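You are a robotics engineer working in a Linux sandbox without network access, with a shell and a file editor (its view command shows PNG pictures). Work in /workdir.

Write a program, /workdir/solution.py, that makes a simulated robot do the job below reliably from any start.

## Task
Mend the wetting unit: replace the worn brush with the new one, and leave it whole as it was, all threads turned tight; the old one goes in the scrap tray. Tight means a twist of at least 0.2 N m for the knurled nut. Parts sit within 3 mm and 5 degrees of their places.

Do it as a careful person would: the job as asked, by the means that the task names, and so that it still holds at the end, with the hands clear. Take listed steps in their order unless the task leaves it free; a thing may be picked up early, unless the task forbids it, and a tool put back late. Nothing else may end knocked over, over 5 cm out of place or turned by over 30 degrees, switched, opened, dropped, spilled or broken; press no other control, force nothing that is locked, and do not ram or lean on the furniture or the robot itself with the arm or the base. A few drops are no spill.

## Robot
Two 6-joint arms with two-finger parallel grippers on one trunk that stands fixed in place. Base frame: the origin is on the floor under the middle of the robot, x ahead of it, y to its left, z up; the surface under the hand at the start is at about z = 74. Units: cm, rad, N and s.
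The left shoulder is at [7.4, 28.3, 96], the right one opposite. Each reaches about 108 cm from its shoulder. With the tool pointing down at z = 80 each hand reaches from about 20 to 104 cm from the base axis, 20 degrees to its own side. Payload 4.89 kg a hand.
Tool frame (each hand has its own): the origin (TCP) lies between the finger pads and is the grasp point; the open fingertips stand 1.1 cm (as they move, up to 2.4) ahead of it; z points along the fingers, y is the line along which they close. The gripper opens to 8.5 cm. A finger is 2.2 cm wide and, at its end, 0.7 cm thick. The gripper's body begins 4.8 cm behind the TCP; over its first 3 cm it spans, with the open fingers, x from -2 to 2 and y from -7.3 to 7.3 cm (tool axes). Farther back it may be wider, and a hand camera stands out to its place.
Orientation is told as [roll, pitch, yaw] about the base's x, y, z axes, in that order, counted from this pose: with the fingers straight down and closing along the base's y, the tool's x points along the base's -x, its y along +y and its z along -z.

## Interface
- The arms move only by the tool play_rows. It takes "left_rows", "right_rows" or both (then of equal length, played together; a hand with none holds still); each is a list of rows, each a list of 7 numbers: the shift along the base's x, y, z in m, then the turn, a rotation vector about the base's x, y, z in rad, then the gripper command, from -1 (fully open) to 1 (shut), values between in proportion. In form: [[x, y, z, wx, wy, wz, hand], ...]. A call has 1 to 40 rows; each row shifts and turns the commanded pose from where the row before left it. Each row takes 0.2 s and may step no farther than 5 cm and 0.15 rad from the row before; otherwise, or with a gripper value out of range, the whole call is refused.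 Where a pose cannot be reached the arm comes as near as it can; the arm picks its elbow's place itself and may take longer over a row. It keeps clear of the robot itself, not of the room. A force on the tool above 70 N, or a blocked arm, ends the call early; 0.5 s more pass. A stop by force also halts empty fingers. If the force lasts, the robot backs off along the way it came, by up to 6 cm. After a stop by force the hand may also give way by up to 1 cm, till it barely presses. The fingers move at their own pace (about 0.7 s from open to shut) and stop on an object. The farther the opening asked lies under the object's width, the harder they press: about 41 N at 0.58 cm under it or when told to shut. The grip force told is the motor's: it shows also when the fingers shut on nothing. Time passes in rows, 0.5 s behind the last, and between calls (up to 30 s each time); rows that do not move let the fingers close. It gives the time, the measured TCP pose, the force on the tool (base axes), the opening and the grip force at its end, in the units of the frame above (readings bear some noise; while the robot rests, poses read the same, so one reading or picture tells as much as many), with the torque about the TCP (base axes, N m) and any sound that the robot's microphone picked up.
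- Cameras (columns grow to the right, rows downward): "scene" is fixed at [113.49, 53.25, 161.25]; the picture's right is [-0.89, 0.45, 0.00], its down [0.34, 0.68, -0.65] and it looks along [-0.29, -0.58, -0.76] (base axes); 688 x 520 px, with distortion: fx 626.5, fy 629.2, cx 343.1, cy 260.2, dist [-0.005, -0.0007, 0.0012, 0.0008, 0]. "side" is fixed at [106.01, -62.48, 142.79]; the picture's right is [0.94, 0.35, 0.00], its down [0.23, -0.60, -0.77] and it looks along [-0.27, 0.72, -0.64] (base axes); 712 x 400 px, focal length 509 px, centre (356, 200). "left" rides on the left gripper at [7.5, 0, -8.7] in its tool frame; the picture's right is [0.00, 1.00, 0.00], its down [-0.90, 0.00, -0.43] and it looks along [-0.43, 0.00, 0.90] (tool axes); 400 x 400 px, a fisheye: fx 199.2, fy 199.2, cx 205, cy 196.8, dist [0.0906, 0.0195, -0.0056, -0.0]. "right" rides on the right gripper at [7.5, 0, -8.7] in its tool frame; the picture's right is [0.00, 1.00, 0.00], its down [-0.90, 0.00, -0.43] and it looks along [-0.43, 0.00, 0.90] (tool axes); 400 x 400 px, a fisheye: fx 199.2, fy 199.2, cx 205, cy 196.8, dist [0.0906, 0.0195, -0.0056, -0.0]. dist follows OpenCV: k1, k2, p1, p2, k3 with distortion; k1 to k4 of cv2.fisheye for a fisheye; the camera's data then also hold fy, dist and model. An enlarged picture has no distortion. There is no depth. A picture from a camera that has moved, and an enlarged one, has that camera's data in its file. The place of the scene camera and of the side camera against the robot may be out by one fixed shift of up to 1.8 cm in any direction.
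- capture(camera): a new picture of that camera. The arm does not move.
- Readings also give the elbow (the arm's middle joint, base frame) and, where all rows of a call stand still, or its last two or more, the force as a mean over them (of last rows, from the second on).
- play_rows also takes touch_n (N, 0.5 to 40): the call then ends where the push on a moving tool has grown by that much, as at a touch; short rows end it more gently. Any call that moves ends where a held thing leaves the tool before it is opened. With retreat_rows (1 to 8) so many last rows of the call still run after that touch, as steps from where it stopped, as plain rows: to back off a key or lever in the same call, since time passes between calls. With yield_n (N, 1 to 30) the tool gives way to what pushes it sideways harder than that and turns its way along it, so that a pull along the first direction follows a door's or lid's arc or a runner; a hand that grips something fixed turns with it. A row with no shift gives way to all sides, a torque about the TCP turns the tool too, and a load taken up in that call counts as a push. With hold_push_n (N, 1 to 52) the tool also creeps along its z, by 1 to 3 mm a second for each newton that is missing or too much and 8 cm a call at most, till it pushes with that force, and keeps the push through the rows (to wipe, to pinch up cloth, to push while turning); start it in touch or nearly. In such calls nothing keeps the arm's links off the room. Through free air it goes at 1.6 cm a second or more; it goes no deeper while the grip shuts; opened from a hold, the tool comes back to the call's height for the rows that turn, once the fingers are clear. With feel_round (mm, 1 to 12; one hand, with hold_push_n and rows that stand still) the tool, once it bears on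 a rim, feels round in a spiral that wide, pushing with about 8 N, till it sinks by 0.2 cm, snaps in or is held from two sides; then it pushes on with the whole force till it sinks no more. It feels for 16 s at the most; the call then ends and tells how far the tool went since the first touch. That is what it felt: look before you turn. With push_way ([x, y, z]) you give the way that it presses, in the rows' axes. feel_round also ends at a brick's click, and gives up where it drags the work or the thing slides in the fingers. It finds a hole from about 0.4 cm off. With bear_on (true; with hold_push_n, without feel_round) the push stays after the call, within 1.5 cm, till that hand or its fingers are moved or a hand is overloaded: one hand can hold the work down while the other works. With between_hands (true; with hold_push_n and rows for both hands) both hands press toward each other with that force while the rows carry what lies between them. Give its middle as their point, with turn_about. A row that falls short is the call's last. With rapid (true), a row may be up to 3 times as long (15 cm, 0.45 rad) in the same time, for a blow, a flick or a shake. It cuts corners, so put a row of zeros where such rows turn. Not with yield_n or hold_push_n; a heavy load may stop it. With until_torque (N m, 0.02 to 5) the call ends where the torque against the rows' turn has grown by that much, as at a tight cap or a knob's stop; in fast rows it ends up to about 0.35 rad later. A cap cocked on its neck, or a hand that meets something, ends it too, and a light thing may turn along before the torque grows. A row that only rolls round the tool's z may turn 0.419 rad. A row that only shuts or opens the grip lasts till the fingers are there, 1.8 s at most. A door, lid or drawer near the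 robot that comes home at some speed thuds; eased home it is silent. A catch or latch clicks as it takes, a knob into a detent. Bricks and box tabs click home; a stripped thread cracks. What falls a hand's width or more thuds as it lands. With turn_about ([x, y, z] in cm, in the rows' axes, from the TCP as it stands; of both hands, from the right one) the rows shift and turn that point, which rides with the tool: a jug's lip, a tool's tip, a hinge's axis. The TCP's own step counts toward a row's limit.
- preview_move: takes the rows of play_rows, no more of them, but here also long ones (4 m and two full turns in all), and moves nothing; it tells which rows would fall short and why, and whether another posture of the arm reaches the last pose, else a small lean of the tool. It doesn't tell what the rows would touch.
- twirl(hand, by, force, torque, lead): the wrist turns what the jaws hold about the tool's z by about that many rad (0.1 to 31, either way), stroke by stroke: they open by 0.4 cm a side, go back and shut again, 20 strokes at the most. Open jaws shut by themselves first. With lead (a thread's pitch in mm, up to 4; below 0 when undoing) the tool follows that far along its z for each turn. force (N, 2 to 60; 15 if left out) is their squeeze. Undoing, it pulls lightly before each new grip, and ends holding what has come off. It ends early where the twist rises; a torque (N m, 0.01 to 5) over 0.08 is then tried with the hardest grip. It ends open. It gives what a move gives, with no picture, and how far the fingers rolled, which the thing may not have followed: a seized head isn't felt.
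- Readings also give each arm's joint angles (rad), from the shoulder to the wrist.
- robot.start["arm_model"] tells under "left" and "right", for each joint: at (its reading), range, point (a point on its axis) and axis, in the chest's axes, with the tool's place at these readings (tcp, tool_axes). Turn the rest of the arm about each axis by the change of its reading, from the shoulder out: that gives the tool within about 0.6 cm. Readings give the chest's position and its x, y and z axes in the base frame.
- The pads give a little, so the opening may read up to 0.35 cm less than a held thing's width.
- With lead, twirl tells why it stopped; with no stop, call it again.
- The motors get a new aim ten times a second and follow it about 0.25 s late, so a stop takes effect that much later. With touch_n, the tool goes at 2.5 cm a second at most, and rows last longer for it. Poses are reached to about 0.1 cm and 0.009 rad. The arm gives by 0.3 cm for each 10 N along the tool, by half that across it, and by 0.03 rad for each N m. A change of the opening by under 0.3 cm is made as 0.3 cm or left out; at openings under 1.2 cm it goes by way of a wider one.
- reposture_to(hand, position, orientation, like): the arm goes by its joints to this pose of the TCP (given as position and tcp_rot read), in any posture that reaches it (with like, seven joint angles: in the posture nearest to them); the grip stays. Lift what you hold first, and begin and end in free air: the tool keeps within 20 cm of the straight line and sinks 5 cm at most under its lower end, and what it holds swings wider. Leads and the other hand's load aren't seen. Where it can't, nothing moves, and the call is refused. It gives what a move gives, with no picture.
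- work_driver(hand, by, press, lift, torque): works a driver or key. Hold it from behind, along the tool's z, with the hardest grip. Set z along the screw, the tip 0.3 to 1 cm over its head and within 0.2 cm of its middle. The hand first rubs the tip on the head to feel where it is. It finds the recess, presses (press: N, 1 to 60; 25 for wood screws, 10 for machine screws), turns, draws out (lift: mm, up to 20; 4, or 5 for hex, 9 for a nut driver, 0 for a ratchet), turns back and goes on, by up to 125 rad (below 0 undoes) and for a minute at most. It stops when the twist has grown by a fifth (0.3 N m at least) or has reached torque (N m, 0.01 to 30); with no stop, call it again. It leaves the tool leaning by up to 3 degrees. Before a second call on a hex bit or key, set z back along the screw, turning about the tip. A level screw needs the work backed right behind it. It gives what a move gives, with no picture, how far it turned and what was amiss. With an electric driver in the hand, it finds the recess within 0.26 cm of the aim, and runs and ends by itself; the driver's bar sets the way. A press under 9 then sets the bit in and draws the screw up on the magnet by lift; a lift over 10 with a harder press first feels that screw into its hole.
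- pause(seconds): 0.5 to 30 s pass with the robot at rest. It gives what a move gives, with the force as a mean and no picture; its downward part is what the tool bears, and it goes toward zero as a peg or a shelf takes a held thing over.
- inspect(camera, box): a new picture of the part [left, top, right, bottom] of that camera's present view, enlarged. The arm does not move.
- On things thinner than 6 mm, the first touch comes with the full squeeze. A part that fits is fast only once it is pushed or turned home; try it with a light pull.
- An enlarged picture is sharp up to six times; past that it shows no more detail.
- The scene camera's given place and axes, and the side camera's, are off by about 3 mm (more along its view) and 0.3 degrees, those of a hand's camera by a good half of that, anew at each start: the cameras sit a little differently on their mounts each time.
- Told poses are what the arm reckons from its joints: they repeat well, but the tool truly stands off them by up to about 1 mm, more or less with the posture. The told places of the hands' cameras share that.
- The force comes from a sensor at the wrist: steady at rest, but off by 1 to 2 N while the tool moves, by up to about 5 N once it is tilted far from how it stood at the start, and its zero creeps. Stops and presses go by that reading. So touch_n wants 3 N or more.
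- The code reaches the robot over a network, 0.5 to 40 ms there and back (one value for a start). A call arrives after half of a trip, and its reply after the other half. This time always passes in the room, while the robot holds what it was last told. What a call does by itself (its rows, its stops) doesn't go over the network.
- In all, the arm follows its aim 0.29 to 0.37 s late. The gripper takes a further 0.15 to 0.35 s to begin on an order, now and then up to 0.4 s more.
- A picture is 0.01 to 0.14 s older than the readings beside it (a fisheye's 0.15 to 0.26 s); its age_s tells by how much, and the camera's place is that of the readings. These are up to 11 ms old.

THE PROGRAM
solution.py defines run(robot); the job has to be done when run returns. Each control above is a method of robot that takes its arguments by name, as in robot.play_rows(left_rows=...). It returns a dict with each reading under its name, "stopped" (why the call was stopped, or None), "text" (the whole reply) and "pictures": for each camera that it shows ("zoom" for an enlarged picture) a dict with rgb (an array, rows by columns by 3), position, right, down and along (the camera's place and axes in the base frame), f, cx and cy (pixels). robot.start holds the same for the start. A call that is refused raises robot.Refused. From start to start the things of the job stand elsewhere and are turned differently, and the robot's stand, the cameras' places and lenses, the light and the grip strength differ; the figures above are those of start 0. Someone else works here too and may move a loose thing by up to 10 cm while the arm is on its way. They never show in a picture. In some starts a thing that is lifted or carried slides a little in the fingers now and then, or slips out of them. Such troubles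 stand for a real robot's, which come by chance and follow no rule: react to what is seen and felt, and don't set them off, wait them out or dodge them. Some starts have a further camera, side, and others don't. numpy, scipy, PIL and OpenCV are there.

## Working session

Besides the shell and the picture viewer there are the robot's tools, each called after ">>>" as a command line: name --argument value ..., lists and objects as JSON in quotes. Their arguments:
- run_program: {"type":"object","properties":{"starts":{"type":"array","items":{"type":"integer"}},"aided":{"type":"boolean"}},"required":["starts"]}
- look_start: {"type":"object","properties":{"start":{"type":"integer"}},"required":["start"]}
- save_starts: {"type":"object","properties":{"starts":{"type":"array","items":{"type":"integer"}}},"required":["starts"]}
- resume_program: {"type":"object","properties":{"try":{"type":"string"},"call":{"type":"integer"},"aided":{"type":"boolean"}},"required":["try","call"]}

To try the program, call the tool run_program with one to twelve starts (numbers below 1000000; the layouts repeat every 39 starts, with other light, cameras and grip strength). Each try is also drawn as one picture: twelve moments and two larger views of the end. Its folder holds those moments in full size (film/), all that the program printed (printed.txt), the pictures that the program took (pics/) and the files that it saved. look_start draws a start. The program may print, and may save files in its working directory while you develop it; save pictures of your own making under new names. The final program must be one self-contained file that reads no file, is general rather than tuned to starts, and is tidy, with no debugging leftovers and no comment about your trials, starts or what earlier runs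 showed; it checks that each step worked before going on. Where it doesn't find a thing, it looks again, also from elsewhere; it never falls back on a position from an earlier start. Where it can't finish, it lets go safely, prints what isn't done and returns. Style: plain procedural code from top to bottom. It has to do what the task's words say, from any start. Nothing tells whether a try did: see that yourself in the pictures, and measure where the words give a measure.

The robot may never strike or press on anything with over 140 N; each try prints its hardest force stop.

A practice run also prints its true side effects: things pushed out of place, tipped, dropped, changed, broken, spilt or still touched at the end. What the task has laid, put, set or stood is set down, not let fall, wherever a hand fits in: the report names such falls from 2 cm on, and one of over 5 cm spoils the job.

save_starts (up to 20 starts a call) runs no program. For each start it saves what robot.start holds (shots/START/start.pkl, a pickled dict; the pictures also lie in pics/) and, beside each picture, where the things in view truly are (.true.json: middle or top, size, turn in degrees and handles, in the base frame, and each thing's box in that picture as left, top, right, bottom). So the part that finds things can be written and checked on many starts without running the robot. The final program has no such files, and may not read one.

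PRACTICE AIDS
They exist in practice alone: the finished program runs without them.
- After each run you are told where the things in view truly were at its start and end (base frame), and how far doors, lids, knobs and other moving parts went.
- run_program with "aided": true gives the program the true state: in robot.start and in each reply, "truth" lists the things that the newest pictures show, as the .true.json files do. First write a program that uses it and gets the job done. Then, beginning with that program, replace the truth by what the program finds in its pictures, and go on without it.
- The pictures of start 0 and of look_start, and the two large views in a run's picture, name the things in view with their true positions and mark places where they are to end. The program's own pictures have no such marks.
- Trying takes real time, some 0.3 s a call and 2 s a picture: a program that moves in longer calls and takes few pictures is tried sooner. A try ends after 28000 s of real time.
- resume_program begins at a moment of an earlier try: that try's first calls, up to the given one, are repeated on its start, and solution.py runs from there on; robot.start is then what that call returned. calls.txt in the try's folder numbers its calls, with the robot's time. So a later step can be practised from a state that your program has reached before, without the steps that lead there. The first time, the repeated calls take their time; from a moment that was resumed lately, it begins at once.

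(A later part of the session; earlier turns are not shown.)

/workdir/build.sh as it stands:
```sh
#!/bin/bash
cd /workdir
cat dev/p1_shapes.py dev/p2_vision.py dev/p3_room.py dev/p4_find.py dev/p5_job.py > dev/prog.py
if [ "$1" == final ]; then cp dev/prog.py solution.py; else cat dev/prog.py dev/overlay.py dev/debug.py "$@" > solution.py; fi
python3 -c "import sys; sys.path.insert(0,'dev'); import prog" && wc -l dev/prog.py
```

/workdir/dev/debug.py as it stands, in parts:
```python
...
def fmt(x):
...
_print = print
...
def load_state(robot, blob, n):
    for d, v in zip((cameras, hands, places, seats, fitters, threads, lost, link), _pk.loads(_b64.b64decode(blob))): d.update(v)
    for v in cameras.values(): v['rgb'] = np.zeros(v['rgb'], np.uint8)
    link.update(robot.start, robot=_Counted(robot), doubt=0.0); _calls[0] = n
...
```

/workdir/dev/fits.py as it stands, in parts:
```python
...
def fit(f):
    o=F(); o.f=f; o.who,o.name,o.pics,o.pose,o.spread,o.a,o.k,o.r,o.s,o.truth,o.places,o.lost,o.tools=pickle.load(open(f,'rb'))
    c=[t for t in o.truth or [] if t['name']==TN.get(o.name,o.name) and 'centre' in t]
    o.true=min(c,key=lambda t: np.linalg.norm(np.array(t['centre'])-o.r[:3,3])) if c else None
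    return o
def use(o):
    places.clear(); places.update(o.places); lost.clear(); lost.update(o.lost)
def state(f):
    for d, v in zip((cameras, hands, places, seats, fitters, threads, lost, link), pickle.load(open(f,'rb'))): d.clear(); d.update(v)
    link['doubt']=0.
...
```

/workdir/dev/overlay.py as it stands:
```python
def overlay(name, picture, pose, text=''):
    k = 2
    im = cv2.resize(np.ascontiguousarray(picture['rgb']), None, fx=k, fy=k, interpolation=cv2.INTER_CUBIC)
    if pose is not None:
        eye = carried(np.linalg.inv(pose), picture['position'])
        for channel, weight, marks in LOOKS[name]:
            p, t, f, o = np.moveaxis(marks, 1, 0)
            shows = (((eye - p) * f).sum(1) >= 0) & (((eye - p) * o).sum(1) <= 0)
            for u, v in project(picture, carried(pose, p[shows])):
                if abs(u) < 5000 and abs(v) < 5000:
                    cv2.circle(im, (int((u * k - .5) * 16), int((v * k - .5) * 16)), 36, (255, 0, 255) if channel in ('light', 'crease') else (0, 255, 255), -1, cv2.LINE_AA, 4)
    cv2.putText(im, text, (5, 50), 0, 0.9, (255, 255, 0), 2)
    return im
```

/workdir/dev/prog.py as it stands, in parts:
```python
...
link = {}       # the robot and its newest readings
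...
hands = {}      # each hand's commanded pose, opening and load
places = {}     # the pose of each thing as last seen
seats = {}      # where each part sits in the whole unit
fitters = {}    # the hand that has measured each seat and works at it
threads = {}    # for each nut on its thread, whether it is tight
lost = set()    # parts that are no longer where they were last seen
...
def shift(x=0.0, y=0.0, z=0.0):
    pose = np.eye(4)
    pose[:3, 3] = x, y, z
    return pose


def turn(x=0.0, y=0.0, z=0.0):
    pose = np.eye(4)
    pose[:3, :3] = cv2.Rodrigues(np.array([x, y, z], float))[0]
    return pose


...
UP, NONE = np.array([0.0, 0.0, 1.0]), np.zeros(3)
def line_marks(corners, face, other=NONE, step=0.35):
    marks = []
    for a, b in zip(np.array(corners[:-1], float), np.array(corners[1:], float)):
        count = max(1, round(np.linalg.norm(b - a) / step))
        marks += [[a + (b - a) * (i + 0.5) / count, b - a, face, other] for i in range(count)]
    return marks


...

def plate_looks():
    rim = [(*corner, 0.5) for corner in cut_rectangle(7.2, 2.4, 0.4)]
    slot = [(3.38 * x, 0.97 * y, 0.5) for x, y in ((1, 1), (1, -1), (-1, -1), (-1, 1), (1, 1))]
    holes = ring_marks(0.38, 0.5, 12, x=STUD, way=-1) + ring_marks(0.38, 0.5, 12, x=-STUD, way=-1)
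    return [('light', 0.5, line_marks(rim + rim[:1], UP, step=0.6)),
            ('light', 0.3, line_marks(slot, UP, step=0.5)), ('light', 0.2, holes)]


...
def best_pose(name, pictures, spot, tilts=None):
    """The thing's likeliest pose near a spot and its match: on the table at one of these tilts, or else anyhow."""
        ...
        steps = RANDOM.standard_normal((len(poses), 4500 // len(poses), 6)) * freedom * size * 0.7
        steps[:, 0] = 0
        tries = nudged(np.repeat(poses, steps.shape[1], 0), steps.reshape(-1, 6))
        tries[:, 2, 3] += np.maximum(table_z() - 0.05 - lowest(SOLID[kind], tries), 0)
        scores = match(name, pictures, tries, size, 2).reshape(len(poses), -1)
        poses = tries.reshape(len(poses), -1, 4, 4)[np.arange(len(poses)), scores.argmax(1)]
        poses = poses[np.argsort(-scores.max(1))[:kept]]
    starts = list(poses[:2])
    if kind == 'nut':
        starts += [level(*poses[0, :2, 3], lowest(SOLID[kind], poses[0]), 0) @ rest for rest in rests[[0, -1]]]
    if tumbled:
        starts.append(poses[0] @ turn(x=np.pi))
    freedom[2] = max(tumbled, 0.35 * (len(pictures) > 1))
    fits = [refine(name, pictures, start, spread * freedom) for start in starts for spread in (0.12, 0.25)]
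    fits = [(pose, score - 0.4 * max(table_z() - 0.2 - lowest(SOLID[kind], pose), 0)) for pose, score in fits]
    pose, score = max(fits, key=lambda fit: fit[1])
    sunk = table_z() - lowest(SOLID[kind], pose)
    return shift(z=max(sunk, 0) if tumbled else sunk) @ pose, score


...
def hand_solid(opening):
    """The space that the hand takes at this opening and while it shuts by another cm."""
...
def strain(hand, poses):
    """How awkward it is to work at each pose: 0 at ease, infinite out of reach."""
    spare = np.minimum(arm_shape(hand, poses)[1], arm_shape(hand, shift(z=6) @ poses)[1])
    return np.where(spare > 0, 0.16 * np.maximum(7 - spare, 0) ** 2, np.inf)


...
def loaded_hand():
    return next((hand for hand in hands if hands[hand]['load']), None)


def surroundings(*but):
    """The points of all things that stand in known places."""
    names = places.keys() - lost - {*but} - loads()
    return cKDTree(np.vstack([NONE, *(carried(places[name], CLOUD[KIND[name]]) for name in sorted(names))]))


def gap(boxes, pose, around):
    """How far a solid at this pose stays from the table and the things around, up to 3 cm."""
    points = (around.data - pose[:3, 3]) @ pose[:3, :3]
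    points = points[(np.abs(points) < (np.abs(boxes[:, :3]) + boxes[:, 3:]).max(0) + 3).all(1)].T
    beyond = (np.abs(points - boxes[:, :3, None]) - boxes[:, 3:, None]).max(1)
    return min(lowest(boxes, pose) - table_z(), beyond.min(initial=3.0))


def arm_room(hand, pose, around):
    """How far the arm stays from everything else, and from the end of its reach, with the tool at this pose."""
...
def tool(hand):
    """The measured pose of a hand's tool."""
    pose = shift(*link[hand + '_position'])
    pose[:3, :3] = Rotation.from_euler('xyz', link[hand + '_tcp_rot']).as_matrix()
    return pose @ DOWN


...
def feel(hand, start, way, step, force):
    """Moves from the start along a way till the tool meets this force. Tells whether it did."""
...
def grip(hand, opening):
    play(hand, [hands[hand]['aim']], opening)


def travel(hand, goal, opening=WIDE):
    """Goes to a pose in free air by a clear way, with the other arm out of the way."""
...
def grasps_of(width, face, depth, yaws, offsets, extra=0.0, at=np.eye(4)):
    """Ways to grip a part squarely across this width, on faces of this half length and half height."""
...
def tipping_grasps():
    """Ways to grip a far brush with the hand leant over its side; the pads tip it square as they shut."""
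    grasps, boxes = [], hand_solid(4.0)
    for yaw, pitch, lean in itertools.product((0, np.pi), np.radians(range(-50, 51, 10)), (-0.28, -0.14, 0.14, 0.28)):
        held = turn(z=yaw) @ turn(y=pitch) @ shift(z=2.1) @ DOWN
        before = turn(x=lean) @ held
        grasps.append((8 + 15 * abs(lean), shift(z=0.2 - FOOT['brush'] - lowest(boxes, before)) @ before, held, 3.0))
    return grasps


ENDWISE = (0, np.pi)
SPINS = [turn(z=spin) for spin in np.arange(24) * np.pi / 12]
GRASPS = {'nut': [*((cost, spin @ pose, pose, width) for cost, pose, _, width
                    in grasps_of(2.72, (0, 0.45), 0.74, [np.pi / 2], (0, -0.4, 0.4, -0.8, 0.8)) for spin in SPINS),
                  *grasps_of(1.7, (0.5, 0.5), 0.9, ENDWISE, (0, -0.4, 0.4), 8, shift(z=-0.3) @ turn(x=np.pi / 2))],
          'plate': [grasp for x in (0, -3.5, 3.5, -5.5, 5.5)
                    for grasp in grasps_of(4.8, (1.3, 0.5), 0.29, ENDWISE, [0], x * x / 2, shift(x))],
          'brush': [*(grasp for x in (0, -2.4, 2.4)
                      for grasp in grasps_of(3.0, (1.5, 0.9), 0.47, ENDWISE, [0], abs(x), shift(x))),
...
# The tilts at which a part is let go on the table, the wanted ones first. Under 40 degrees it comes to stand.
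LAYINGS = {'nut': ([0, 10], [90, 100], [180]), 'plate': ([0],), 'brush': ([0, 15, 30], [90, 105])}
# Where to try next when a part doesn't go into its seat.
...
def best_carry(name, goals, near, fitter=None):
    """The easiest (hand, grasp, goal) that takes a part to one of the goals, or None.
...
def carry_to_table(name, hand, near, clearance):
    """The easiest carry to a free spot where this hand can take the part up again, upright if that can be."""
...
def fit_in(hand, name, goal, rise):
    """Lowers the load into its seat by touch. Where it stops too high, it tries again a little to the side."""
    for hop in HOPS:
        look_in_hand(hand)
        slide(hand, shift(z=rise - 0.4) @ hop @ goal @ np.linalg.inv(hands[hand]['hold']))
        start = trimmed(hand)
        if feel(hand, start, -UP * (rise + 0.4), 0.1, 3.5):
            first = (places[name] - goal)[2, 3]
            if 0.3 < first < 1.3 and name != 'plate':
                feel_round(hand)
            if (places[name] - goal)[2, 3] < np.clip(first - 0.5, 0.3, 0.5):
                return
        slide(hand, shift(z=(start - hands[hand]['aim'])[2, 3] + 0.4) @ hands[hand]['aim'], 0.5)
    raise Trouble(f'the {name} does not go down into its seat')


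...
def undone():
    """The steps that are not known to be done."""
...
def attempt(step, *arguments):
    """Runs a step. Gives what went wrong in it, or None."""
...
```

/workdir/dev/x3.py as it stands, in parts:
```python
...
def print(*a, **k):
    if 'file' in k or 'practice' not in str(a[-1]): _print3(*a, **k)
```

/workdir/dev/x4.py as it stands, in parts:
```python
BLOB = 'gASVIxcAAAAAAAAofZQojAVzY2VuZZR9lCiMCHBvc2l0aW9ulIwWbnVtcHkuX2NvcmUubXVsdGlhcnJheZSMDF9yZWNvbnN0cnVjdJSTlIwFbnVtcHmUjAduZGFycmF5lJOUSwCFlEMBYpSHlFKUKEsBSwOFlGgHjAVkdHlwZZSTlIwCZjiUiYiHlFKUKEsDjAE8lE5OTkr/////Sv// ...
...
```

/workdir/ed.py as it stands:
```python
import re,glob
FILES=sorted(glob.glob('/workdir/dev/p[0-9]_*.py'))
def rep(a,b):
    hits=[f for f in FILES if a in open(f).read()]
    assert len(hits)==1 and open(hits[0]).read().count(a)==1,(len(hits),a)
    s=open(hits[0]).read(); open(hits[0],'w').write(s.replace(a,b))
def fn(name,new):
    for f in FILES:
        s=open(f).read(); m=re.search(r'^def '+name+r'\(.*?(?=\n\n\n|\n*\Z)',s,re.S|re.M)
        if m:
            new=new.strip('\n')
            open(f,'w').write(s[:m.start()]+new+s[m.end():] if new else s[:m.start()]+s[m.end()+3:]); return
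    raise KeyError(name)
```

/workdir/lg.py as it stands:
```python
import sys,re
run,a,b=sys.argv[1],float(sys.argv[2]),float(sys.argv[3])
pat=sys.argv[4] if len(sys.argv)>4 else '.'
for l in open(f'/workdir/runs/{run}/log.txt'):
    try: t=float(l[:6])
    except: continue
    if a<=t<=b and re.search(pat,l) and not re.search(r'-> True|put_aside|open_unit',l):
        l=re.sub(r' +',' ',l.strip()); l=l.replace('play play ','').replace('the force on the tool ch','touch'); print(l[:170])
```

```bash
cd /workdir && cat runs/024_start*/log.txt | grep -c DROP; grep -L "side white" runs/024_start*/log.txt | wc -l; python3 sm.py runs/024_start129 runs/024_start121 runs/024_start118 runs/024_start136 | cut -c1-140; python3 sm.py runs/024_start1{19,22,24,25,26,30,33,35} | grep -E "==|play|tries|drag" | cut -c1-120
```

```text
45
6
== runs/024_start129
135 DROP nut 1 <69.03 -25.00 81.63 y89.9 t0.3>
153 fit#34 nut 1 0.86 <69.01 -25.01 75.12 y6.9 t1.4> TRUE [69.0, -25.0, 74.8] y-89.0 t0 lev 0.85 t0
265 PRINT Trouble: the nut 2 slipped from the fingers
282 fit#53 nut 2 0.92 <69.00 -4.21 79.67 y-101.1 t0.5> TRUE [69.0, -4.2, 79.5] y-86.0 t0 lev 0.31 t90
364 pick @159 right new brush (8.64 <-2.40 0.00 2.35 y180.0 t180.0> 3.00)
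371 PRINT Trouble: the new brush is not where it should be
393 fit#71 new brush 0.68 <84.25 5.48 74.94 y-80.8 t1.2> TRUE [84.3, 5.6, 76.3] y99.0 t0 lev 0.67 t0
393 pick @172 right new brush (10.10 <0.00 -0.29 2.03 y180.0 t172.0> 3.00)
416 DROP new brush <80.44 1.61 78.37 y-83.4 t5.9>
439 fit#82 new brush 0.63 <79.73 0.16 74.97 y95.3 t1.3> TRUE [79.8, 0.3, 76.3] y95.0 t0 lev 0.61 t0
495 DROP plate <63.69 -10.07 81.79 y89.9 t0.1>
512 fit#99 plate 0.63 <64.84 -10.46 76.40 y-90.0 t39.4> TRUE [64.9, -10.4, 76.5] y90.0 t39 lev 0.28 t0
512 drag @225 plate
512 PRINT Trouble: no hand can carry the plate from where it lies
531 fit#109 plate 0.76 <68.54 -12.72 83.34 y-63.0 t104.5> TRUE [64.9, -10.4, 76.5] y90.0 t39 lev 0.28 t0
531 drag @233 plate
531 PRINT Trouble: no hand can carry the plate from where it lies
550 fit#119 plate 0.50 <75.05 -8.10 83.66 y-75.7 t88.6> TRUE [64.9, -10.4, 76.5] y90.0 t39 lev 0.29 t0
550 drag @241 plate
550 PRINT Trouble: no hand can carry the plate from where it lies
570 fit#129 plate 0.47 <75.16 -11.28 83.70 y-150.0 t99.1> TRUE [64.9, -10.4, 76.5] y90.0 t39 lev 0.27 t0
570 drag @249 plate
570 PRINT Trouble: no hand can carry the plate from where it lies
589 fit#139 plate 0.61 <77.91 -14.26 86.60 y-75.6 t112.3> TRUE [64.9, -10.4, 76.5] y90.0 t39 lev 0.27 t0
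607 fit#149 plate 0.60 <64.81 -10.46 76.39 y90.0 t39.8> TRUE [64.9, -10.4, 76.5] y90.0 t39 lev 0.25 t0
607 drag @263 plate
607 PRINT Trouble: no hand can carry the plate from where it lies
616 PRINT Not done: the plate in its place, nut 1 tight, nut 2 tight
== runs/024_start121
143 DROP nut 1 <72.48 -11.24 81.73 y89.9 t0.3>
161 fit#34 nut 1 0.81 <72.00 -13.59 75.07 y80.6 t0.3> TRUE [72.0, -13.7, 74.8] y-86.0 t0 lev 0.81 t0
305 DROP plate <74.10 0.04 82.65 y90.4 t0.3>
325 fit#47 plate 0.89 <62.89 0.73 74.43 y91.3 t0.1> TRUE [62.9, 0.7, 74.5] y91.0 t180 lev 0.89 t0
342 DROP worn brush <78.94 5.78 82.54 y88.4 t0.2>
361 fit#58 worn brush 0.65 <85.31 8.00 75.61 y103.3 t104.4> TRUE [86.6, 8.3, 75.3] y103.0 t105 lev 0.65 t105
361 pick @152 left worn brush (12.62 <-0.00 0.73 -0.26 y-90.0 t70.0> 7.80)
409 fit#70 worn brush 0.67 <89.57 18.85 75.87 y99.3 t89.7> TRUE [91.0, 19.1, 75.9] y99.0 t90 lev 0.58 t90
409 pick @173 left new brush (10.45 <2.83 -0.00 2.46 y-0.0 t170.0> 3.00)
449 PRINT Trouble: a brush is not in its place
478 DROP new brush <74.08 0.03 76.72 y90.0 t0.1>
499 fit#91 new brush 0.59 <74.08 -0.00 76.14 y-90.6 t1.4> TRUE [74.0, -0.1, 77.5] y90.0 t0 lev 0.38 t0
547 15 tries put @233 left plate <74.04 0.01 77.42 y89.9 t0.0> True
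680 PRINT Trouble: the plate does not go down into its seat
705 DROP plate <65.06 0.11 81.19 y90.0 t0.2>
725 fit#170 plate 0.90 <66.40 0.22 75.77 y-92.2 t23.3> TRUE [66.4, 0.2, 75.8] y88.0 t157 lev 0.37 t0
725 pick @317 left plate (8.22 <0.00 0.00 2.00 y180.0 t180.0> 4.80)
823 PRINT The wetting unit is mended.
== runs/024_start118
275 DROP nut 2 <84.04 -4.77 81.12 y90.3 t0.2>
293 fit#36 nut 2 0.85 <82.56 -3.42 75.12 y-157.2 t0.6> TRUE [82.6, -3.4, 74.8] y-93.0 t0 lev 0.85 t0
314 DROP plate <88.96 -14.99 80.29 y90.1 t0.4>
332 fit#47 plate 0.81 <89.03 -14.95 77.41 y89.9 t0.1> TRUE [89.0, -14.9, 77.5] y90.0 t0 lev 0.32 t0
362 pick @157 left worn brush (7.14 <2.03 0.00 1.70 y180.0 t130.0> 3.00)
386 DROP worn brush <90.54 -13.69 83.65 y92.5 t3.0>
409 fit#60 worn brush 0.63 <92.65 -12.54 76.14 y-90.8 t59.4> TRUE [91.4, -12.6, 77.2] y90.0 t55 lev 0.40 t90
409 pick @177 right worn brush (24.14 <0.00 -1.02 1.38 y90.0 t130.0> 7.80)
436 PRINT Trouble: the right hand finds no clear way
480 fit#71 worn brush 0.61 <68.99 20.20 75.15 y61.8 t8.4> TRUE [68.9, 20.2, 76.3] y-119.0 t0 lev 0.59 t0
480 pick @198 left worn brush (5.20 <-1.51 0.00 1.80 y-0.0 t140.0> 3.00)
502 DROP worn brush <79.44 14.71 77.85 y-95.4 t7.5>
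522 fit#82 worn brush 0.69 <81.82 13.68 75.09 y-80.0 t3.6> TRUE [81.8, 13.7, 76.3] y-80.0 t0 lev 0.66 t0
522 pick @216 left worn brush (5.20 <-1.51 0.00 1.80 y-0.0 t140.0> 3.00)
534 PRINT Trouble: the worn brush is not where it should be
554 fit#93 worn brush 0.68 <84.25 9.15 75.09 y100.0 t2.9> TRUE [84.2, 9.2, 76.3] y-80.0 t0 lev 0.65 t0
554 pick @228 left worn brush (5.20 <-1.51 0.00 1.80 y-0.0 t140.0> 3.00)
605 fit#105 worn brush 0.60 <104.23 2.46 75.32 y140.4 t2.0> TRUE [104.2, 2.4, 76.7] y-40.0 t0 lev 0.55 t0
629 DROP new brush <92.01 -34.21 79.43 y78.6 t0.2>
646 fit#116 new brush 0.70 <92.55 -34.41 75.10 y-99.9 t6.0> TRUE [92.6, -34.4, 76.3] y-100.0 t0 lev 0.67 t0
775 PRINT The wetting unit is mended.
== runs/024_start136
257 DROP nut 2 <79.08 5.29 83.72 y90.1 t0.1>
276 fit#35 nut 2 0.82 <77.33 6.65 75.15 y-12.4 t1.7> TRUE [77.3, 6.7, 74.8] y-79.0 t0 lev 0.82 t0
302 DROP plate <84.00 -5.08 79.24 y89.8 t0.1>
320 fit#46 plate 0.80 <84.01 -5.05 77.53 y89.7 t0.2> TRUE [84.0, -5.1, 77.5] y90.0 t0 lev 0.32 t0
372 PRINT Trouble: the tray is not where it seemed to be
379 PRINT Trouble: the worn brush does not go all the way down
389 pick @172 right new brush (10.45 <-2.83 0.00 2.46 y180.0 t170.0> 3.00)
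428 PRINT Trouble: the plate is not where it should be
444 fit#74 plate 0.93 <83.39 -29.57 74.47 y60.0 t0.1> TRUE [83.4, -29.6, 74.5] y60.0 t0 lev 0.93 t0
558 PRINT The wetting unit is mended.
== runs/024_start119
== runs/024_start122
== runs/024_start124
581 5 tries put @236 right plate <74.01 -9.98 77.45 y90.1 t0.0> True
== runs/024_start125
== runs/024_start126
== runs/024_start130
== runs/024_start133
488 3 tries put @214 right plate <84.02 -0.01 77.35 y90.1 t0.0> True
== runs/024_start135
```

```bash
cd /workdir && python3 lg.py 024_start121 520 682 'play|locate|pick' | cut -c1-105 | sed 's/play feel left//'; python3 lg.py 024_start121 547 560 'look_in|alt' | cut -c1-140;  python3 lg.py 024_start121 726 770 'play|look_in|alt|locate' | cut -c1-140;  grep -E "measure_unit|locate (nut|plate)" runs/024_start121/log.txt | head -10 | sed 's/  */ /g' | cut -c1-120
```

```text
524.3 left <74.03 0.15 78.73 y89.9 t0.2> F [0.3, -0.6, 0.8] M [0.13, 0.03, 0.02] w 3.0 touch
536.6 fit#97 locate new brush 0.71 <74.02 -0.01 76.02 y90.6 t0.0> d [-0.02 -0.03 0. ] TRUE [74.0, 0.0, 77
536.6 pick @227 left plate (4.81 <0.00 0.00 1.85 y180.0 t180.0> <0.00 0.00 1.85 y180.0 t180.0> 4.80)
539.5 fit#98 locate plate 0.92 <62.88 0.68 74.42 y91.3 t0.0> d [-0.01 -0.05 0. ] TRUE [62.9, 0.7, 74.5] y
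557.1 left <74.11 -0.04 81.63 y90.1 t0.3> F [-0.1, 0.4, 0.2] M [0.01, 0.05, -0.01] w 4.81 touch
567.5 left <74.11 0.06 80.30 y90.2 t0.5> F [0.0, 0.5, 1.1] M [-0.11, 0.02, 0.02] w 4.81 touch
578.4 left <73.94 0.04 80.41 y90.2 t0.2> F [-0.1, -0.7, 1.1] M [0.13, -0.03, -0.01] w 4.81 touch
586.3 left <74.11 -0.09 81.75 y90.2 t0.2> F [-0.5, -0.1, 1.2] M [0.13, -0.03, 0.03] w 4.81 touch
596.9 left <74.03 0.09 80.12 y90.2 t0.5> F [-0.5, -1.5, -0.9] M [0.08, -0.06, 0.03] w 4.81 touch
607.7 left <74.05 -0.09 80.40 y90.3 t0.2> F [0.2, 0.5, 2.0] M [0.11, 0.01, 0.01] w 4.81 touch
615.3 left <74.17 0.13 81.76 y90.3 t0.2> F [-1.1, -0.3, 0.7] M [-0.04, -0.07, 0.07] w 4.81 touch
625.5 left <73.97 -0.04 80.40 y90.3 t0.3> F [-0.4, -0.5, 0.8] M [0.13, -0.07, 0.0] w 4.81 touch
633.6 left <74.29 -0.04 81.81 y90.3 t0.2> F [0.4, 0.0, 1.2] M [0.02, 0.03, -0.01] w 4.81 touch
641.0 left <73.88 0.13 81.79 y90.3 t0.3> F [-0.1, -0.6, 1.5] M [0.13, -0.02, 0.03] w 4.81 touch
648.4 left <74.17 -0.21 81.78 y90.3 t0.3> F [0.5, -0.5, 1.2] M [0.1, 0.06, 0.01] w 4.81 touch
655.9 left <74.05 0.12 81.66 y90.3 t0.1> F [0.0, -0.6, -0.1] M [-0.06, 0.05, 0.0] w 4.81 touch
663.4 left <73.99 -0.13 81.74 y90.0 t0.2> F [-0.1, 0.8, 0.7] M [0.03, -0.06, 0.01] w 4.81 touch
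671.0 left <74.12 0.09 81.65 y90.1 t0.3> F [-0.3, 0.0, 0.2] M [-0.02, -0.02, 0.05] w 4.81 touch
678.6 left <73.91 -0.02 81.50 y90.0 t0.3> F [1.7, -0.5, 0.1] M [0.11, 0.12, -0.04] w 4.81 touch
551.3 fit#99 look_in_hand plate 0.75 <74.04 0.02 81.40 y90.3 t0.2> d [ 0. -0.01 0. ] TRUE [74.0, 0.0, 81.5] y90.0 t179
551.3 alt 0.83[ 0. 0.01 -0.08]t0.2 0.82[ 0. 0. -0.04]t0.4 0.82[ 0. 0. -0.04]t0.4
559.0 fit#103 look_in_hand plate 0.80 <74.06 -0.06 81.46 y90.2 t0.3> d [ 0. -0. 0.] TRUE [74.1, -0.1, 81.6] y90.0 t179
559.0 alt 0.80[-0. 0. 0.]t0.3 0.80[-0. -0.01 0.05]t0.7 0.80[-0. -0.01 0.05]t0.7
731.5 fit#171 locate plate 0.93 <66.40 0.19 75.77 y87.7 t23.3> d [ 0. -0.03 0. ] TRUE [66.4, 0.2, 75.8] y88.0 t157
743.6 fit#172 look_in_hand plate 0.78 <74.06 -0.05 81.47 y90.3 t0.2> d [ 0. -0.03 0. ] TRUE [74.0, -0.1, 81.5] y90.0 t180
743.6 alt 0.81[ 0. 0. -0.07]t0.2 0.81[ 0. 0.01 -0.09]t0.3 0.81[ 0. 0.01 -0.09]t0.3
753.8 left <74.00 -0.03 79.40 y90.2 t0.2> F [-0.3, 0.4, 1.9] M [-0.01, -0.02, 0.03] w 4.81 touch
756.8 fit#176 locate plate 0.77 <74.02 -0.03 77.42 y90.4 t0.0> d [-0.02 -0.05 0. ] TRUE [74.0, 0.0, 77.5] y90.0 t180
765.2 fit#177 locate nut 1 0.73 <71.98 -13.56 75.07 y89.9 t0.0> d [-0.03 0.02 0. ] TRUE [72.0, -13.7, 74.8] y-86.0 t0
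 16.2 fit#3 measure_unit both nuts 0.86 <74.03 0.02 79.02 y90.0 t0.0> d [ 0.02 0.01 -0.13] TRUE [74.0, 0.0, 77.5] y90.0 
 20.8 fit#4 measure_unit both nuts 0.69 <74.05 0.00 79.06 y89.9 t0.0> d [ 0.02 -0.01 0.05] TRUE [74.0, 0.0, 77.5] y90.0 
 27.2 fit#5 measure_unit both nuts 0.75 <74.04 0.03 79.07 y90.0 t0.0> d [0.01 0.01 0.06] TRUE [74.0, 0.0, 77.5] y90.0 t0
 31.8 fit#6 measure_unit both nuts 0.97 <73.95 -1.10 79.07 y90.0 t0.0> d [-0.01 -0.07 0. ] TRUE [74.0, 0.0, 77.5] y90.0 
 31.8 fit#7 measure_unit both nuts 0.80 <73.66 0.70 79.07 y89.4 t0.0> d [-0.02 -0. 0. ] TRUE [74.0, 0.0, 77.5] y90.0 t0
 41.0 fit#16 locate nut 1 0.76 <73.95 -5.77 79.07 y89.9 t0.0> d [-0.09 0.01 0. ] TRUE [74.0, -5.8, 78.9] y90.0 t0
 179.3 fit#35 locate nut 2 0.75 <74.03 5.83 79.07 y89.9 t0.0> d [-0.02 0.02 0. ] TRUE [74.0, 5.8, 78.9] y90.0 t0
 291.6 fit#36 locate nut 2 0.75 <74.08 14.91 75.07 y90.0 t0.0> d [ 0.04 -0.11 0. ] TRUE [74.0, 15.0, 74.8] y-92.0 t0
 294.2 fit#37 locate plate 0.74 <74.07 -0.01 77.42 y90.1 t0.0> d [ 0.03 -0.02 0. ] TRUE [74.0, 0.0, 77.5] y90.0 t0
 539.5 fit#98 locate plate 0.92 <62.88 0.68 74.42 y91.3 t0.0> d [-0.01 -0.05 0. ] TRUE [62.9, 0.7, 74.5] y91.0 t180
```

View /workdir/runs/024_start121/fit047.jpg

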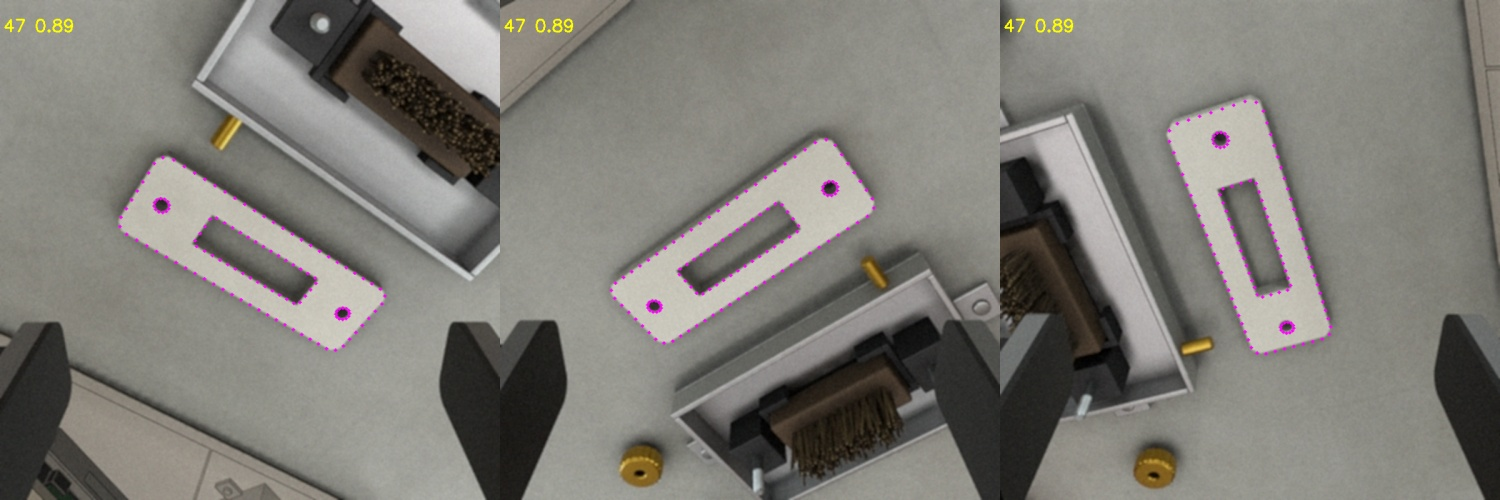

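```bash
cd /workdir && cat > /tmp/e3.py <<'EOF'
import sys; sys.path.insert(0,'/workdir')
from ed import *
rep("if 0.3 < first < 1.3 and name != 'plate':", "if 0.3 < first < 1.3:")
EOF
python3 /tmp/e3.py; cat > dev/x4_body.py <<'EOF'

def feel_round(hand):
    a = tool(hand); t = link['time']
    link.update(link['robot'].play_rows(**{hand + '_rows': [[0, 0, 0, 0, 0, 0, 1]]}, hold_push_n=5, feel_round=4))
    _print('ROUND', fmt((tool(hand) - a)[:3, 3]), round(link['time'] - t, 1), link[hand + '_ft_force'], link['stopped'])
    hands[hand]['aim'] = tool(hand)
    grip(hand, 0.0)
def run(robot):
    load_state(robot, BLOB, 233)
    hand = loaded_hand()
    for dx, dy, da in ((0, 0, 0), (-.1, 0.05, 0), (0, -.1, 0), (-.04, .08, 0), (-.04, 0, .012), (-.04, 0, -.016)):
        goal = shift(dx, dy) @ seats['plate'] @ turn(z=da)
        t = link['time']
        travel(hand, shift(z=4) @ goal @ np.linalg.inv(hands[hand]['hold']))
        try: fit_in(hand, 'plate', goal, 4.0)
        except Trouble as e: _print(e)
        _print(dx, dy, da, round(link['time'] - t), fmt(places['plate']), link[hand + '_ft_force'])
        feel(hand, hands[hand]['aim'], UP * 4, 0.3, 15)
EOF
(echo "BLOB = '$(base64 -w0 runs/024_start121/state0233.pkl)'"; cat dev/x4_body.py) > dev/x4.py && ./build.sh dev/x4.py
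```

```text
1492 dev/prog.py
```

>>> resume_program --try "024_start121" --call 233 --aided true

```text
start 121: the program ran to its end; ended at 667 s after 36 calls; force stops 0; side effects: brush clamp is still touched; picture: runs/025_start121/film.png
truly, at the start (base frame, cm): new brush middle [82.2, -15.3, 76.3], turned 138.0 degrees; clamp plate middle [74.0, 0.0, 77.5], turned 90.0 degrees; knurled nut middle [74.0, -5.8, 78.9], turned 90.0 degrees; knurled nut middle [74.0, 5.8, 78.9], turned 90.0 degrees; worn brush middle [74.0, 0.0, 77.5], turned 90.0 degrees; scrap tray top [89.5, 18.8, 74.4], turned 100.0 degrees; leaflet middle [40.8, 1.7, 87.3], turned 91.0 degrees
truly, at the end (base frame, cm): new brush middle [74.0, 0.0, 77.5], turned 90.0 degrees; clamp plate middle [74.0, -0.1, 81.6], turned 90.0 degrees; knurled nut middle [72.0, -13.7, 74.8], turned -86.0 degrees; knurled nut middle [74.0, 15.0, 74.8], turned -92.0 degrees; worn brush middle [91.0, 19.1, 75.9], turned 99.0 degrees; scrap tray top [89.5, 18.8, 74.4], turned 100.0 degrees; scrap tray middle [89.5, 18.8, 75.5], turned 100.0 degrees; leaflet middle [40.8, 1.7, 87.3], turned 91.0 degrees
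ROUND [-0.06 -0.08 -0.94] 4.8 [0.1, 1.0, 1.1] stopped in row 1 (left hand): it sank and bears again, or is held from two sides; the commanded pose is now the measured one
0 0 0 18 <74.04 -0.07 77.38 y89.8 t0.5> [0.3, 0.1, 0.0]
-0.1 0.05 0 12 <73.99 0.06 77.37 y89.8 t0.4> [0.0, 0.3, 0.5]
ROUND [-0.11  0.12 -0.99] 18.3 [7.0, -3.0, 3.3] None
0 -0.1 0 29 <73.96 0.07 77.37 y90.0 t0.7> [7.2, -2.9, 3.5]
-0.04 0.08 0 12 <74.01 0.04 77.38 y90.0 t0.1> [-0.5, -0.1, 1.8]
-0.04 0 0.012 12 <74.04 0.06 77.35 y90.4 t0.4> [-0.7, 0.9, 0.8]
ROUND [-0.01 -0.07 -0.96] 4.4 [0.5, 0.9, 0.9] stopped in row 1 (left hand): it sank and bears again, or is held from two sides; the commanded pose is now the measured one
-0.04 0 -0.016 15 <74.01 -0.06 77.35 y90.5 t0.5> [0.3, 1.0, 0.8]
```

```bash
cd /workdir && cat dev/why.py; cat dev/fits.py; ls runs/024_start129/state02*
```

```text
import sys,collections; sys.path.insert(0,'/workdir/dev')
from fits import *
def why(f,name):
    state(f); lost.discard(name); around=surroundings(name); print(fmt(places[name]))
    C=collections.Counter(); best=[]
    for hand in hands:
        for c,g,_,w in GRASPS[KIND[name]]:
            s=places[name]@g
            if s[2,2]>-.6 or lowest(hand_solid(w+1),s)<table_z()+.12: continue
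            if not np.isfinite(strain(hand,s[None])[0]): C[hand,'reach']+=1; continue
            gs=min(gap(hand_solid(w+1),s@shift(z=-b),around)-.12-.1*b for b in (0,1.5,3,4.5))
            if gs<0: C[hand,'hand']+=1; best.append((round(gs,2),round(c),w,round(180-np.degrees(tilt_of(s))),[round(gap(b[None],s,around),1) for b in hand_solid(w+1)])); continue
            C[hand,'ok' if way_in(hand,s,w,around) else 'arm']+=1
    print(dict(C)); print(str(sorted(best)[-3:]).replace('np.float64',''))
    print([(t,len(free_spots(name,t,fitters[name],4.5))) for ts in LAYINGS[KIND[name]] for t in ts])
why(sys.argv[1],sys.argv[2])
import sys,pickle; sys.path.insert(0,'/workdir/dev')
from off import *
exec(open('/workdir/dev/overlay.py').read())
class F: pass
TN={'nut 1': 'knurled nut', 'nut 2': 'knurled nut', 'plate': 'clamp plate', 'tray': 'scrap tray', 'both nuts': 'clamp plate'}
def fit(f):
    o=F(); o.f=f; o.who,o.name,o.pics,o.pose,o.spread,o.a,o.k,o.r,o.s,o.truth,o.places,o.lost,o.tools=pickle.load(open(f,'rb'))
    c=[t for t in o.truth or [] if t['name']==TN.get(o.name,o.name) and 'centre' in t]
    o.true=min(c,key=lambda t: np.linalg.norm(np.array(t['centre'])-o.r[:3,3])) if c else None
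    return o
def use(o):
    places.clear(); places.update(o.places); lost.clear(); lost.update(o.lost)
def state(f):
    for d, v in zip((cameras, hands, places, seats, fitters, threads, lost, link), pickle.load(open(f,'rb'))): d.clear(); d.update(v)
    link['doubt']=0.
def masked(p,name,pose,ch=None,size=370):
    q=dict(p); im=p['rgb'].copy()
    for c,col in zip(ch or (COLOUR[name][0],'bristles'),((255,0,0),(255,255,0))):
        m=cv2.medianBlur(colour_mask(p,c).astype(np.uint8),5); cs,_=cv2.findContours(m,cv2.RETR_LIST,cv2.CHAIN_APPROX_NONE); cv2.drawContours(im,cs,-1,col,1)
    q['rgb']=im; im=overlay(name,q,pose); return cv2.resize(im,(size,size),interpolation=cv2.INTER_AREA)
def sheet(ims,cols=4):
    ims=ims+[0*ims[0]]*(-len(ims)%cols)
    Image.fromarray(np.vstack([np.hstack(ims[i:i+cols]) for i in range(0,len(ims),cols)])).save('/tmp/m.png')
runs/024_start129/state0208.pkl
runs/024_start129/state0214.pkl
runs/024_start129/state0217.pkl
runs/024_start129/state0225.pkl
runs/024_start129/state0233.pkl
runs/024_start129/state0241.pkl
runs/024_start129/state0249.pkl
runs/024_start129/state0263.pkl
```

View /workdir/runs/024_start129/fit099.jpg

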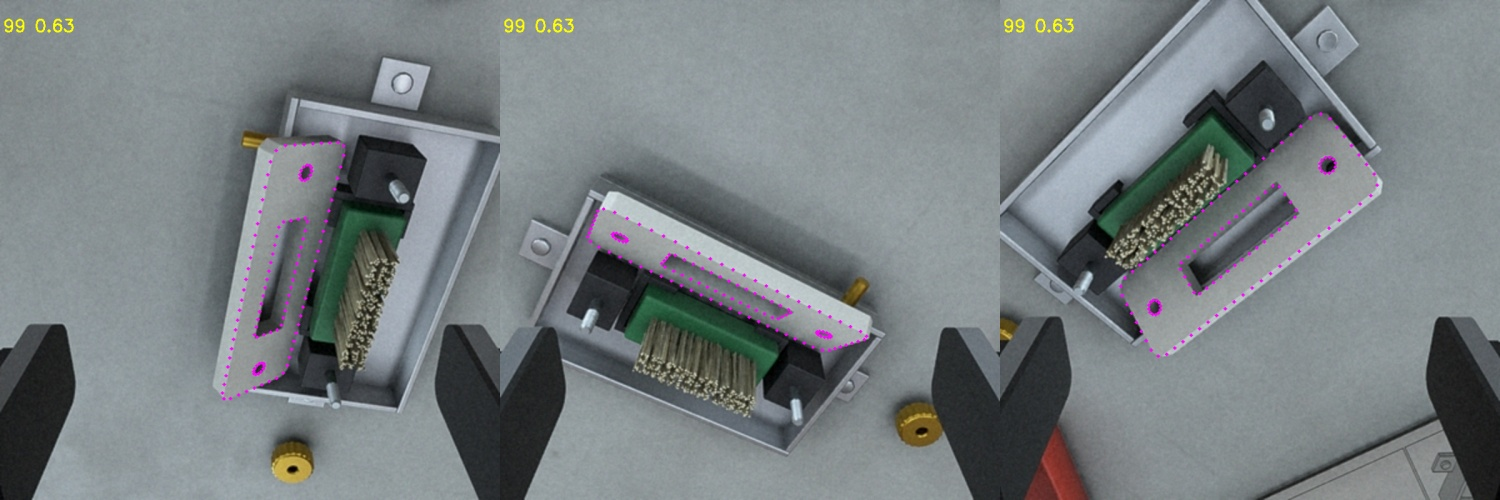

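```bash
cd /workdir && cat > /tmp/e4.py <<'EOF'
import sys; sys.path.insert(0,'/workdir')
from ed import *
rep("""    return [('light', 0.5, line_marks(rim + rim[:1], UP, step=0.6)),
            ('light', 0.3, line_marks(slot, UP, step=0.5)), ('light', 0.2, holes)]
""", """    face = [(0.5, line_marks(rim + rim[:1], UP, step=0.6)), (0.3, line_marks(slot, UP, step=0.5)), (0.2, holes)]
    return [('light', weight, [*marks, *np.multiply(marks, (1, -1, -1))]) for weight, marks in face]
""")
rep('def plate_looks():\n', 'def plate_looks():\n    """The plate is the same on both faces."""\n')
rep("""    if kind == 'nut':
        flat = abs""", """    if kind == 'plate' and pose[2, 2] < 0:
        pose = pose @ turn(x=np.pi)
    if kind == 'nut':
        flat = abs""")
rep("""          'plate': [grasp for x in (0, -3.5, 3.5, -5.5, 5.5)
                    for grasp in grasps_of(4.8, (1.3, 0.5), 0.29, ENDWISE, [0], x * x / 2, shift(x))],
""", """          'plate': [*(grasp for x in (0, -3.5, 3.5, -5.5, 5.5)
                      for grasp in grasps_of(4.8, (1.3, 0.5), 0.29, ENDWISE, [0], x * x / 2, shift(x))),
                    *(grasp for y in (-1.69, 1.69)
                      for grasp in grasps_of(1.43, (2.0, 0.5), 0.29, ENDWISE, [0], 18, shift(y=y))),
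                    *grasps_of(1.0, (3.0, 2.4), -1.3, ENDWISE, [0], 25, turn(x=np.pi / 2))],
""")
rep("'plate': ([0],), 'brush'", "'plate': ([0], [20, 39]), 'brush'")
EOF
python3 /tmp/e4.py; ./build.sh; cat > /tmp/t1.py <<'EOF'
import sys,time; sys.path.insert(0,'/workdir/dev')
from fits import *
for n in (99,109,119,129,139,149):
    o=fit(f'/workdir/runs/024_start129/fit{n:03d}.pkl'); use(o); t=time.time()
    r,s=best_pose(o.name,o.pics,o.pose[:3,3]); print(n,fmt(o.pose),fmt(r),round(s,2),round(time.time()-t,1))
state('/workdir/runs/024_start129/state0225.pkl'); lost.clear(); print(fmt(places['plate']))
c=best_carry('plate',np.array([seats['plate']]),seats['plate'],fitters['plate']); print(c)
c=carry_to_table('plate',fitters['plate'],places['plate'],4.5); print(c[0],c[1][0],c[1][3],fmt(places['plate']@c[1][1]),fmt(c[2]))
EOF
python3 /tmp/t1.py
```

```text
1498 dev/prog.py
99 <63.67 -10.00 76.45 y0.0 t0.0> <64.64 -10.49 75.97 y-89.9 t26.8> 0.54 3.0
109 <63.68 -10.25 76.40 y0.0 t0.0> <64.81 -10.46 76.39 y-90.1 t140.4> 0.61 2.9
119 <71.47 -11.06 76.45 y0.0 t0.0> <66.64 -10.77 78.73 y88.7 t173.0> 0.34 2.7
129 <75.05 -8.10 83.66 y0.0 t0.0> <70.56 -8.72 83.00 y82.1 t116.9> 0.36 2.8
139 <75.16 -11.28 83.70 y0.0 t0.0> <71.22 -10.79 81.11 y-89.5 t63.3> 0.33 2.9
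149 <63.32 -9.98 76.45 y0.0 t0.0> <64.63 -10.47 76.02 y89.9 t152.6> 0.5 2.9
<64.84 -10.46 76.40 y90.0 t39.4>
NoneTraceback (most recent call last):
  File "/tmp/t1.py", line 8, in <module>
    c=carry_to_table('plate',fitters['plate'],places['plate'],4.5); print(c[0],c[1][0],c[1][3],fmt(places['plate']@c[1][1]),fmt(c[2]))
                                                                          ~^^^
TypeError: 'NoneType' object is not subscriptable
```

```bash
cd /workdir && python3 dev/why.py runs/024_start129/state0225.pkl plate; cat > /tmp/t2.py <<'EOF'
import sys,time; sys.path.insert(0,'/workdir/dev')
from fits import *
state('/workdir/runs/024_start129/state0225.pkl'); lost.clear(); around=surroundings('plate')
print({k:fmt(v) for k,v in places.items()})
for hand in hands:
  for c,g,_,w in GRASPS['plate']:
    s=places['plate']@g
    if w<2 and s[2,2]<-.6 and c<(23 if w>1 else 28.5):
        print(hand,w,round(c,1),fmt(s),strain(hand,s[None]).round(1),round(arm_room(hand,s,around),1),round(gap(hand_solid(w+1),s,around),2))
EOF
python3 /tmp/t2.py | head -24
```

```text
<64.84 -10.46 76.40 y90.0 t39.4>
{('right', 'hand'): 88, ('right', 'arm'): 12, ('left', 'reach'): 36, ('left', 'hand'): 52, ('left', 'arm'): 12}
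[((-0.19), 41, 1.0, 51, [(2.4), (1.7), (1.2), (1.4), (2.4), (1.2), (1.7), (3.0), (3.0)]), ((-0.19), 41, 1.0, 51, [(3.0), (1.7), (1.2), (1.4), (2.4), (1.2), (1.7), (2.4), (3.0)]), ((-0.19), 41, 1.0, 51, [(3.0), (1.7), (1.2), (1.4), (2.4), (1.2), (1.7), (2.4), (3.0)])]
{'leaflet': '<37.36 0.01 73.95 y81.2 t0.0>', 'nut 1': '<69.02 -25.01 75.10 y90.1 t0.0>', 'nut 2': '<68.96 4.95 75.10 y-30.0 t0.0>', 'plate': '<64.84 -10.46 76.40 y90.0 t39.4>', 'worn brush': '<62.54 15.91 75.25 y87.3 t0.0>', 'unit': '<69.02 -10.01 73.95 y90.1 t0.0>', 'new brush': '<69.06 -9.98 76.05 y-88.9 t0.0>', 'tray': '<62.80 15.71 75.45 y57.2 t0.0>'}
right 1.43 21.4 <67.33 -11.54 76.77 y-110.2 t132.0> [3.2] 7.1 -1.51
right 1.43 21.4 <67.33 -9.38 76.77 y110.1 t132.0> [5.2] -1.7 -1.32
right 1.43 22.1 <67.43 -11.19 76.90 y-103.0 t136.5> [0.8] 10.7 -1.15
right 1.43 22.1 <67.43 -9.72 76.90 y103.0 t136.6> [3.2] -0.1 -1.07
right 1.43 22.3 <67.50 -10.83 76.97 y-96.4 t139.5> [0.1] 11.4 -0.96
right 1.43 22.3 <67.50 -10.08 76.97 y96.4 t139.5> [1.4] 1.4 -0.91
right 1.43 22.8 <67.52 -10.46 77.00 y-90.0 t140.6> [0.2] 2.7 -0.91
right 1.43 22.8 <67.52 -10.46 77.00 y90.0 t140.6> [0.2] 2.7 -0.91
right 1.43 22.3 <67.50 -10.08 76.97 y-83.6 t139.5> [1.4] 1.4 -0.91
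right 1.43 22.3 <67.50 -10.83 76.97 y83.6 t139.5> [0.1] 11.4 -0.96
right 1.43 22.1 <67.43 -9.72 76.90 y-77.0 t136.6> [3.2] -0.1 -1.07
right 1.43 22.1 <67.43 -11.19 76.90 y77.0 t136.5> [0.8] 10.7 -1.15
right 1.43 21.4 <67.33 -9.38 76.77 y-69.9 t132.0> [5.2] -1.7 -1.32
right 1.43 21.4 <67.33 -11.54 76.77 y69.8 t132.0> [3.2] 7.1 -1.51
right 1.43 21.4 <64.72 -11.53 78.92 y-110.2 t132.0> [3.2] 7.1 -1.65
right 1.43 21.4 <64.72 -9.38 78.92 y110.1 t132.0> [3.2] 1.7 -1.58
right 1.43 22.1 <64.82 -11.19 79.04 y-103.0 t136.5> [0.8] 11.6 -1.68
right 1.43 22.1 <64.82 -9.72 79.04 y103.0 t136.6> [1.] 2.9 -1.61
right 1.43 22.3 <64.88 -10.83 79.12 y-96.4 t139.5> [0.1] 13.6 -1.59
right 1.43 22.3 <64.89 -10.08 79.12 y96.4 t139.5> [0.1] 3.9 -1.55
right 1.43 22.8 <64.91 -10.46 79.14 y-90.0 t140.6> [0.] 13.8 -1.61
right 1.43 22.8 <64.91 -10.46 79.14 y90.0 t140.6> [0.] 13.8 -1.61
right 1.43 22.3 <64.89 -10.08 79.12 y-83.6 t139.5> [0.1] 3.9 -1.55Traceback (most recent call last):
  File "/workdir/dev/why.py", line 16, in <module>
    why(sys.argv[1],sys.argv[2])
    ~~~^^^^^^^^^^^^^^^^^^^^^^^^^
  File "/workdir/dev/why.py", line 15, in why
    print([(t,len(free_spots(name,t,fitters[name],4.5))) for ts in LAYINGS[KIND[name]] for t in ts])
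                  ~~~~~~~~~~^^^^^^^^^^^^^^^^^^^^^^^^^^
  File "/workdir/dev/prog.py", line 1062, in free_spots
    for spin in SPINS[::2] for tilt in {*tilts, *np.negative(tilts)}])
                                       ^^^^^^^^^^^^^^^^^^^^^^^^^^^^^
TypeError: 'int' object is not iterable
```

```bash
cd /workdir && sed -i '/free_spots/d' dev/why.py && cat > /tmp/e5.py <<'EOF'
import sys; sys.path.insert(0,'/workdir')
from ed import *
rep("""                    *(grasp for y in (-1.69, 1.69)
                      for grasp in grasps_of(1.43, (2.0, 0.5), 0.29, ENDWISE, [0], 18, shift(y=y))),
""", """                    *rail_grasps(),
""")
rep("""ENDWISE = (0, np.pi)
""", """def rail_grasps():
    \"\"\"Ways to grip a plate that lies askew by the rail beside its slot, squarely or across the rail's corners.\"\"\"
    return [grasp for side, roll in itertools.product(ENDWISE, (0, 0.3, 0.6))
            for grasp in grasps_of(1.43 * np.cos(roll) + 0.9 * np.sin(roll), (2.0, 0.2), 0.6, ENDWISE, [0],
                                   15 + 15 * roll, turn(z=side) @ shift(y=1.69) @ turn(x=-roll))]


ENDWISE = (0, np.pi)
""")
rep("itertools.product((0, np.pi), np.radians(range(-50", "itertools.product(ENDWISE, np.radians(range(-50")
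rep("""        starts.append(poses[0] @ turn(x=np.pi))
""", """        starts += [poses[0] @ turn(x=roll) for roll in ((-0.22, 0.22) if kind == 'plate' else [np.pi])]
""")
EOF
python3 /tmp/e5.py; ./build.sh; python3 /tmp/t1.py
```

```text
1504 dev/prog.py
99 <63.67 -10.00 76.45 y0.0 t0.0> <64.84 -10.46 76.40 y-90.0 t39.4> 0.63 3.6
109 <63.68 -10.25 76.40 y0.0 t0.0> <64.61 -10.47 76.01 y-89.9 t28.6> 0.51 3.4
119 <71.47 -11.06 76.45 y0.0 t0.0> <70.98 -10.66 82.18 y-130.6 t60.6> 0.34 3.4
129 <75.05 -8.10 83.66 y0.0 t0.0> <73.81 -8.62 78.51 y-89.9 t76.9> 0.41 3.4
139 <75.16 -11.28 83.70 y0.0 t0.0> <71.22 -7.98 81.36 y-126.6 t65.7> 0.37 3.4
149 <63.32 -9.98 76.45 y0.0 t0.0> <64.81 -10.46 76.39 y90.0 t39.7> 0.6 3.4
<64.84 -10.46 76.40 y90.0 t39.4>
None
right 28.6875 1.688408155376372 <63.70 -10.46 79.31 y90.0 t175.0> <59.02 -30.01 75.25 y150.0 t20.0>
```

```bash
cd /workdir && cat > res.sh <<'EOF'
#!/bin/bash
# res.sh run call : build a program that goes on with the job from a saved state (screwing skipped)
cd /workdir
f=runs/$1/state$(printf %04d $2).pkl
cat > dev/x4.py <<EOT

BLOB = '$(base64 -w0 $f)'
def screw_on(name):
    threads[name] = True; places[name] = seats[name]
def run(robot):
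    load_state(robot, BLOB, $2)
    $3
    troubles = []
    while len(troubles) < 5:
        trouble = attempt(mend)
        if trouble is None: break
        link['doubt'] = 4.0 * troubles.count(trouble); troubles.append(trouble)
    print(undone())
EOT
./build.sh dev/x4.py
EOF
chmod +x res.sh; ./res.sh 024_start129 225
```

```text
1504 dev/prog.py
```

>>> resume_program --try "024_start129" --call 225 --aided true

```text
start 129: the program ran to its end; ended at 666 s after 69 calls; force stops 0; side effects: none; picture: runs/026_start129/film.png
truly, at the start (base frame, cm): new brush middle [79.3, -3.1, 76.3], turned 102.0 degrees; clamp plate middle [69.0, -10.0, 77.5], turned 90.0 degrees; knurled nut middle [69.0, -15.8, 78.9], turned 90.0 degrees; knurled nut middle [69.0, -4.2, 78.9], turned 90.0 degrees; worn brush middle [69.0, -10.0, 77.5], turned 90.0 degrees; scrap tray top [62.8, 15.7, 74.4], turned 57.0 degrees; scrap tray middle [62.8, 15.7, 75.5], turned 57.0 degrees; leaflet middle [37.8, 0.3, 87.3], turned 82.0 degrees
truly, at the end (base frame, cm): new brush middle [69.0, -9.9, 77.5], turned 90.0 degrees; clamp plate middle [69.0, -9.9, 77.5], turned 90.0 degrees; knurled nut middle [69.0, -15.8, 79.5], turned -89.0 degrees; knurled nut middle [69.0, -4.2, 79.5], turned -85.0 degrees; worn brush middle [62.6, 15.9, 76.7], turned 87.0 degrees; scrap tray top [62.8, 15.7, 74.4], turned 57.0 degrees; scrap tray middle [62.8, 15.7, 75.5], turned 57.0 degrees; leaflet middle [37.8, 0.3, 87.3], turned 82.0 degrees
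666 []
```

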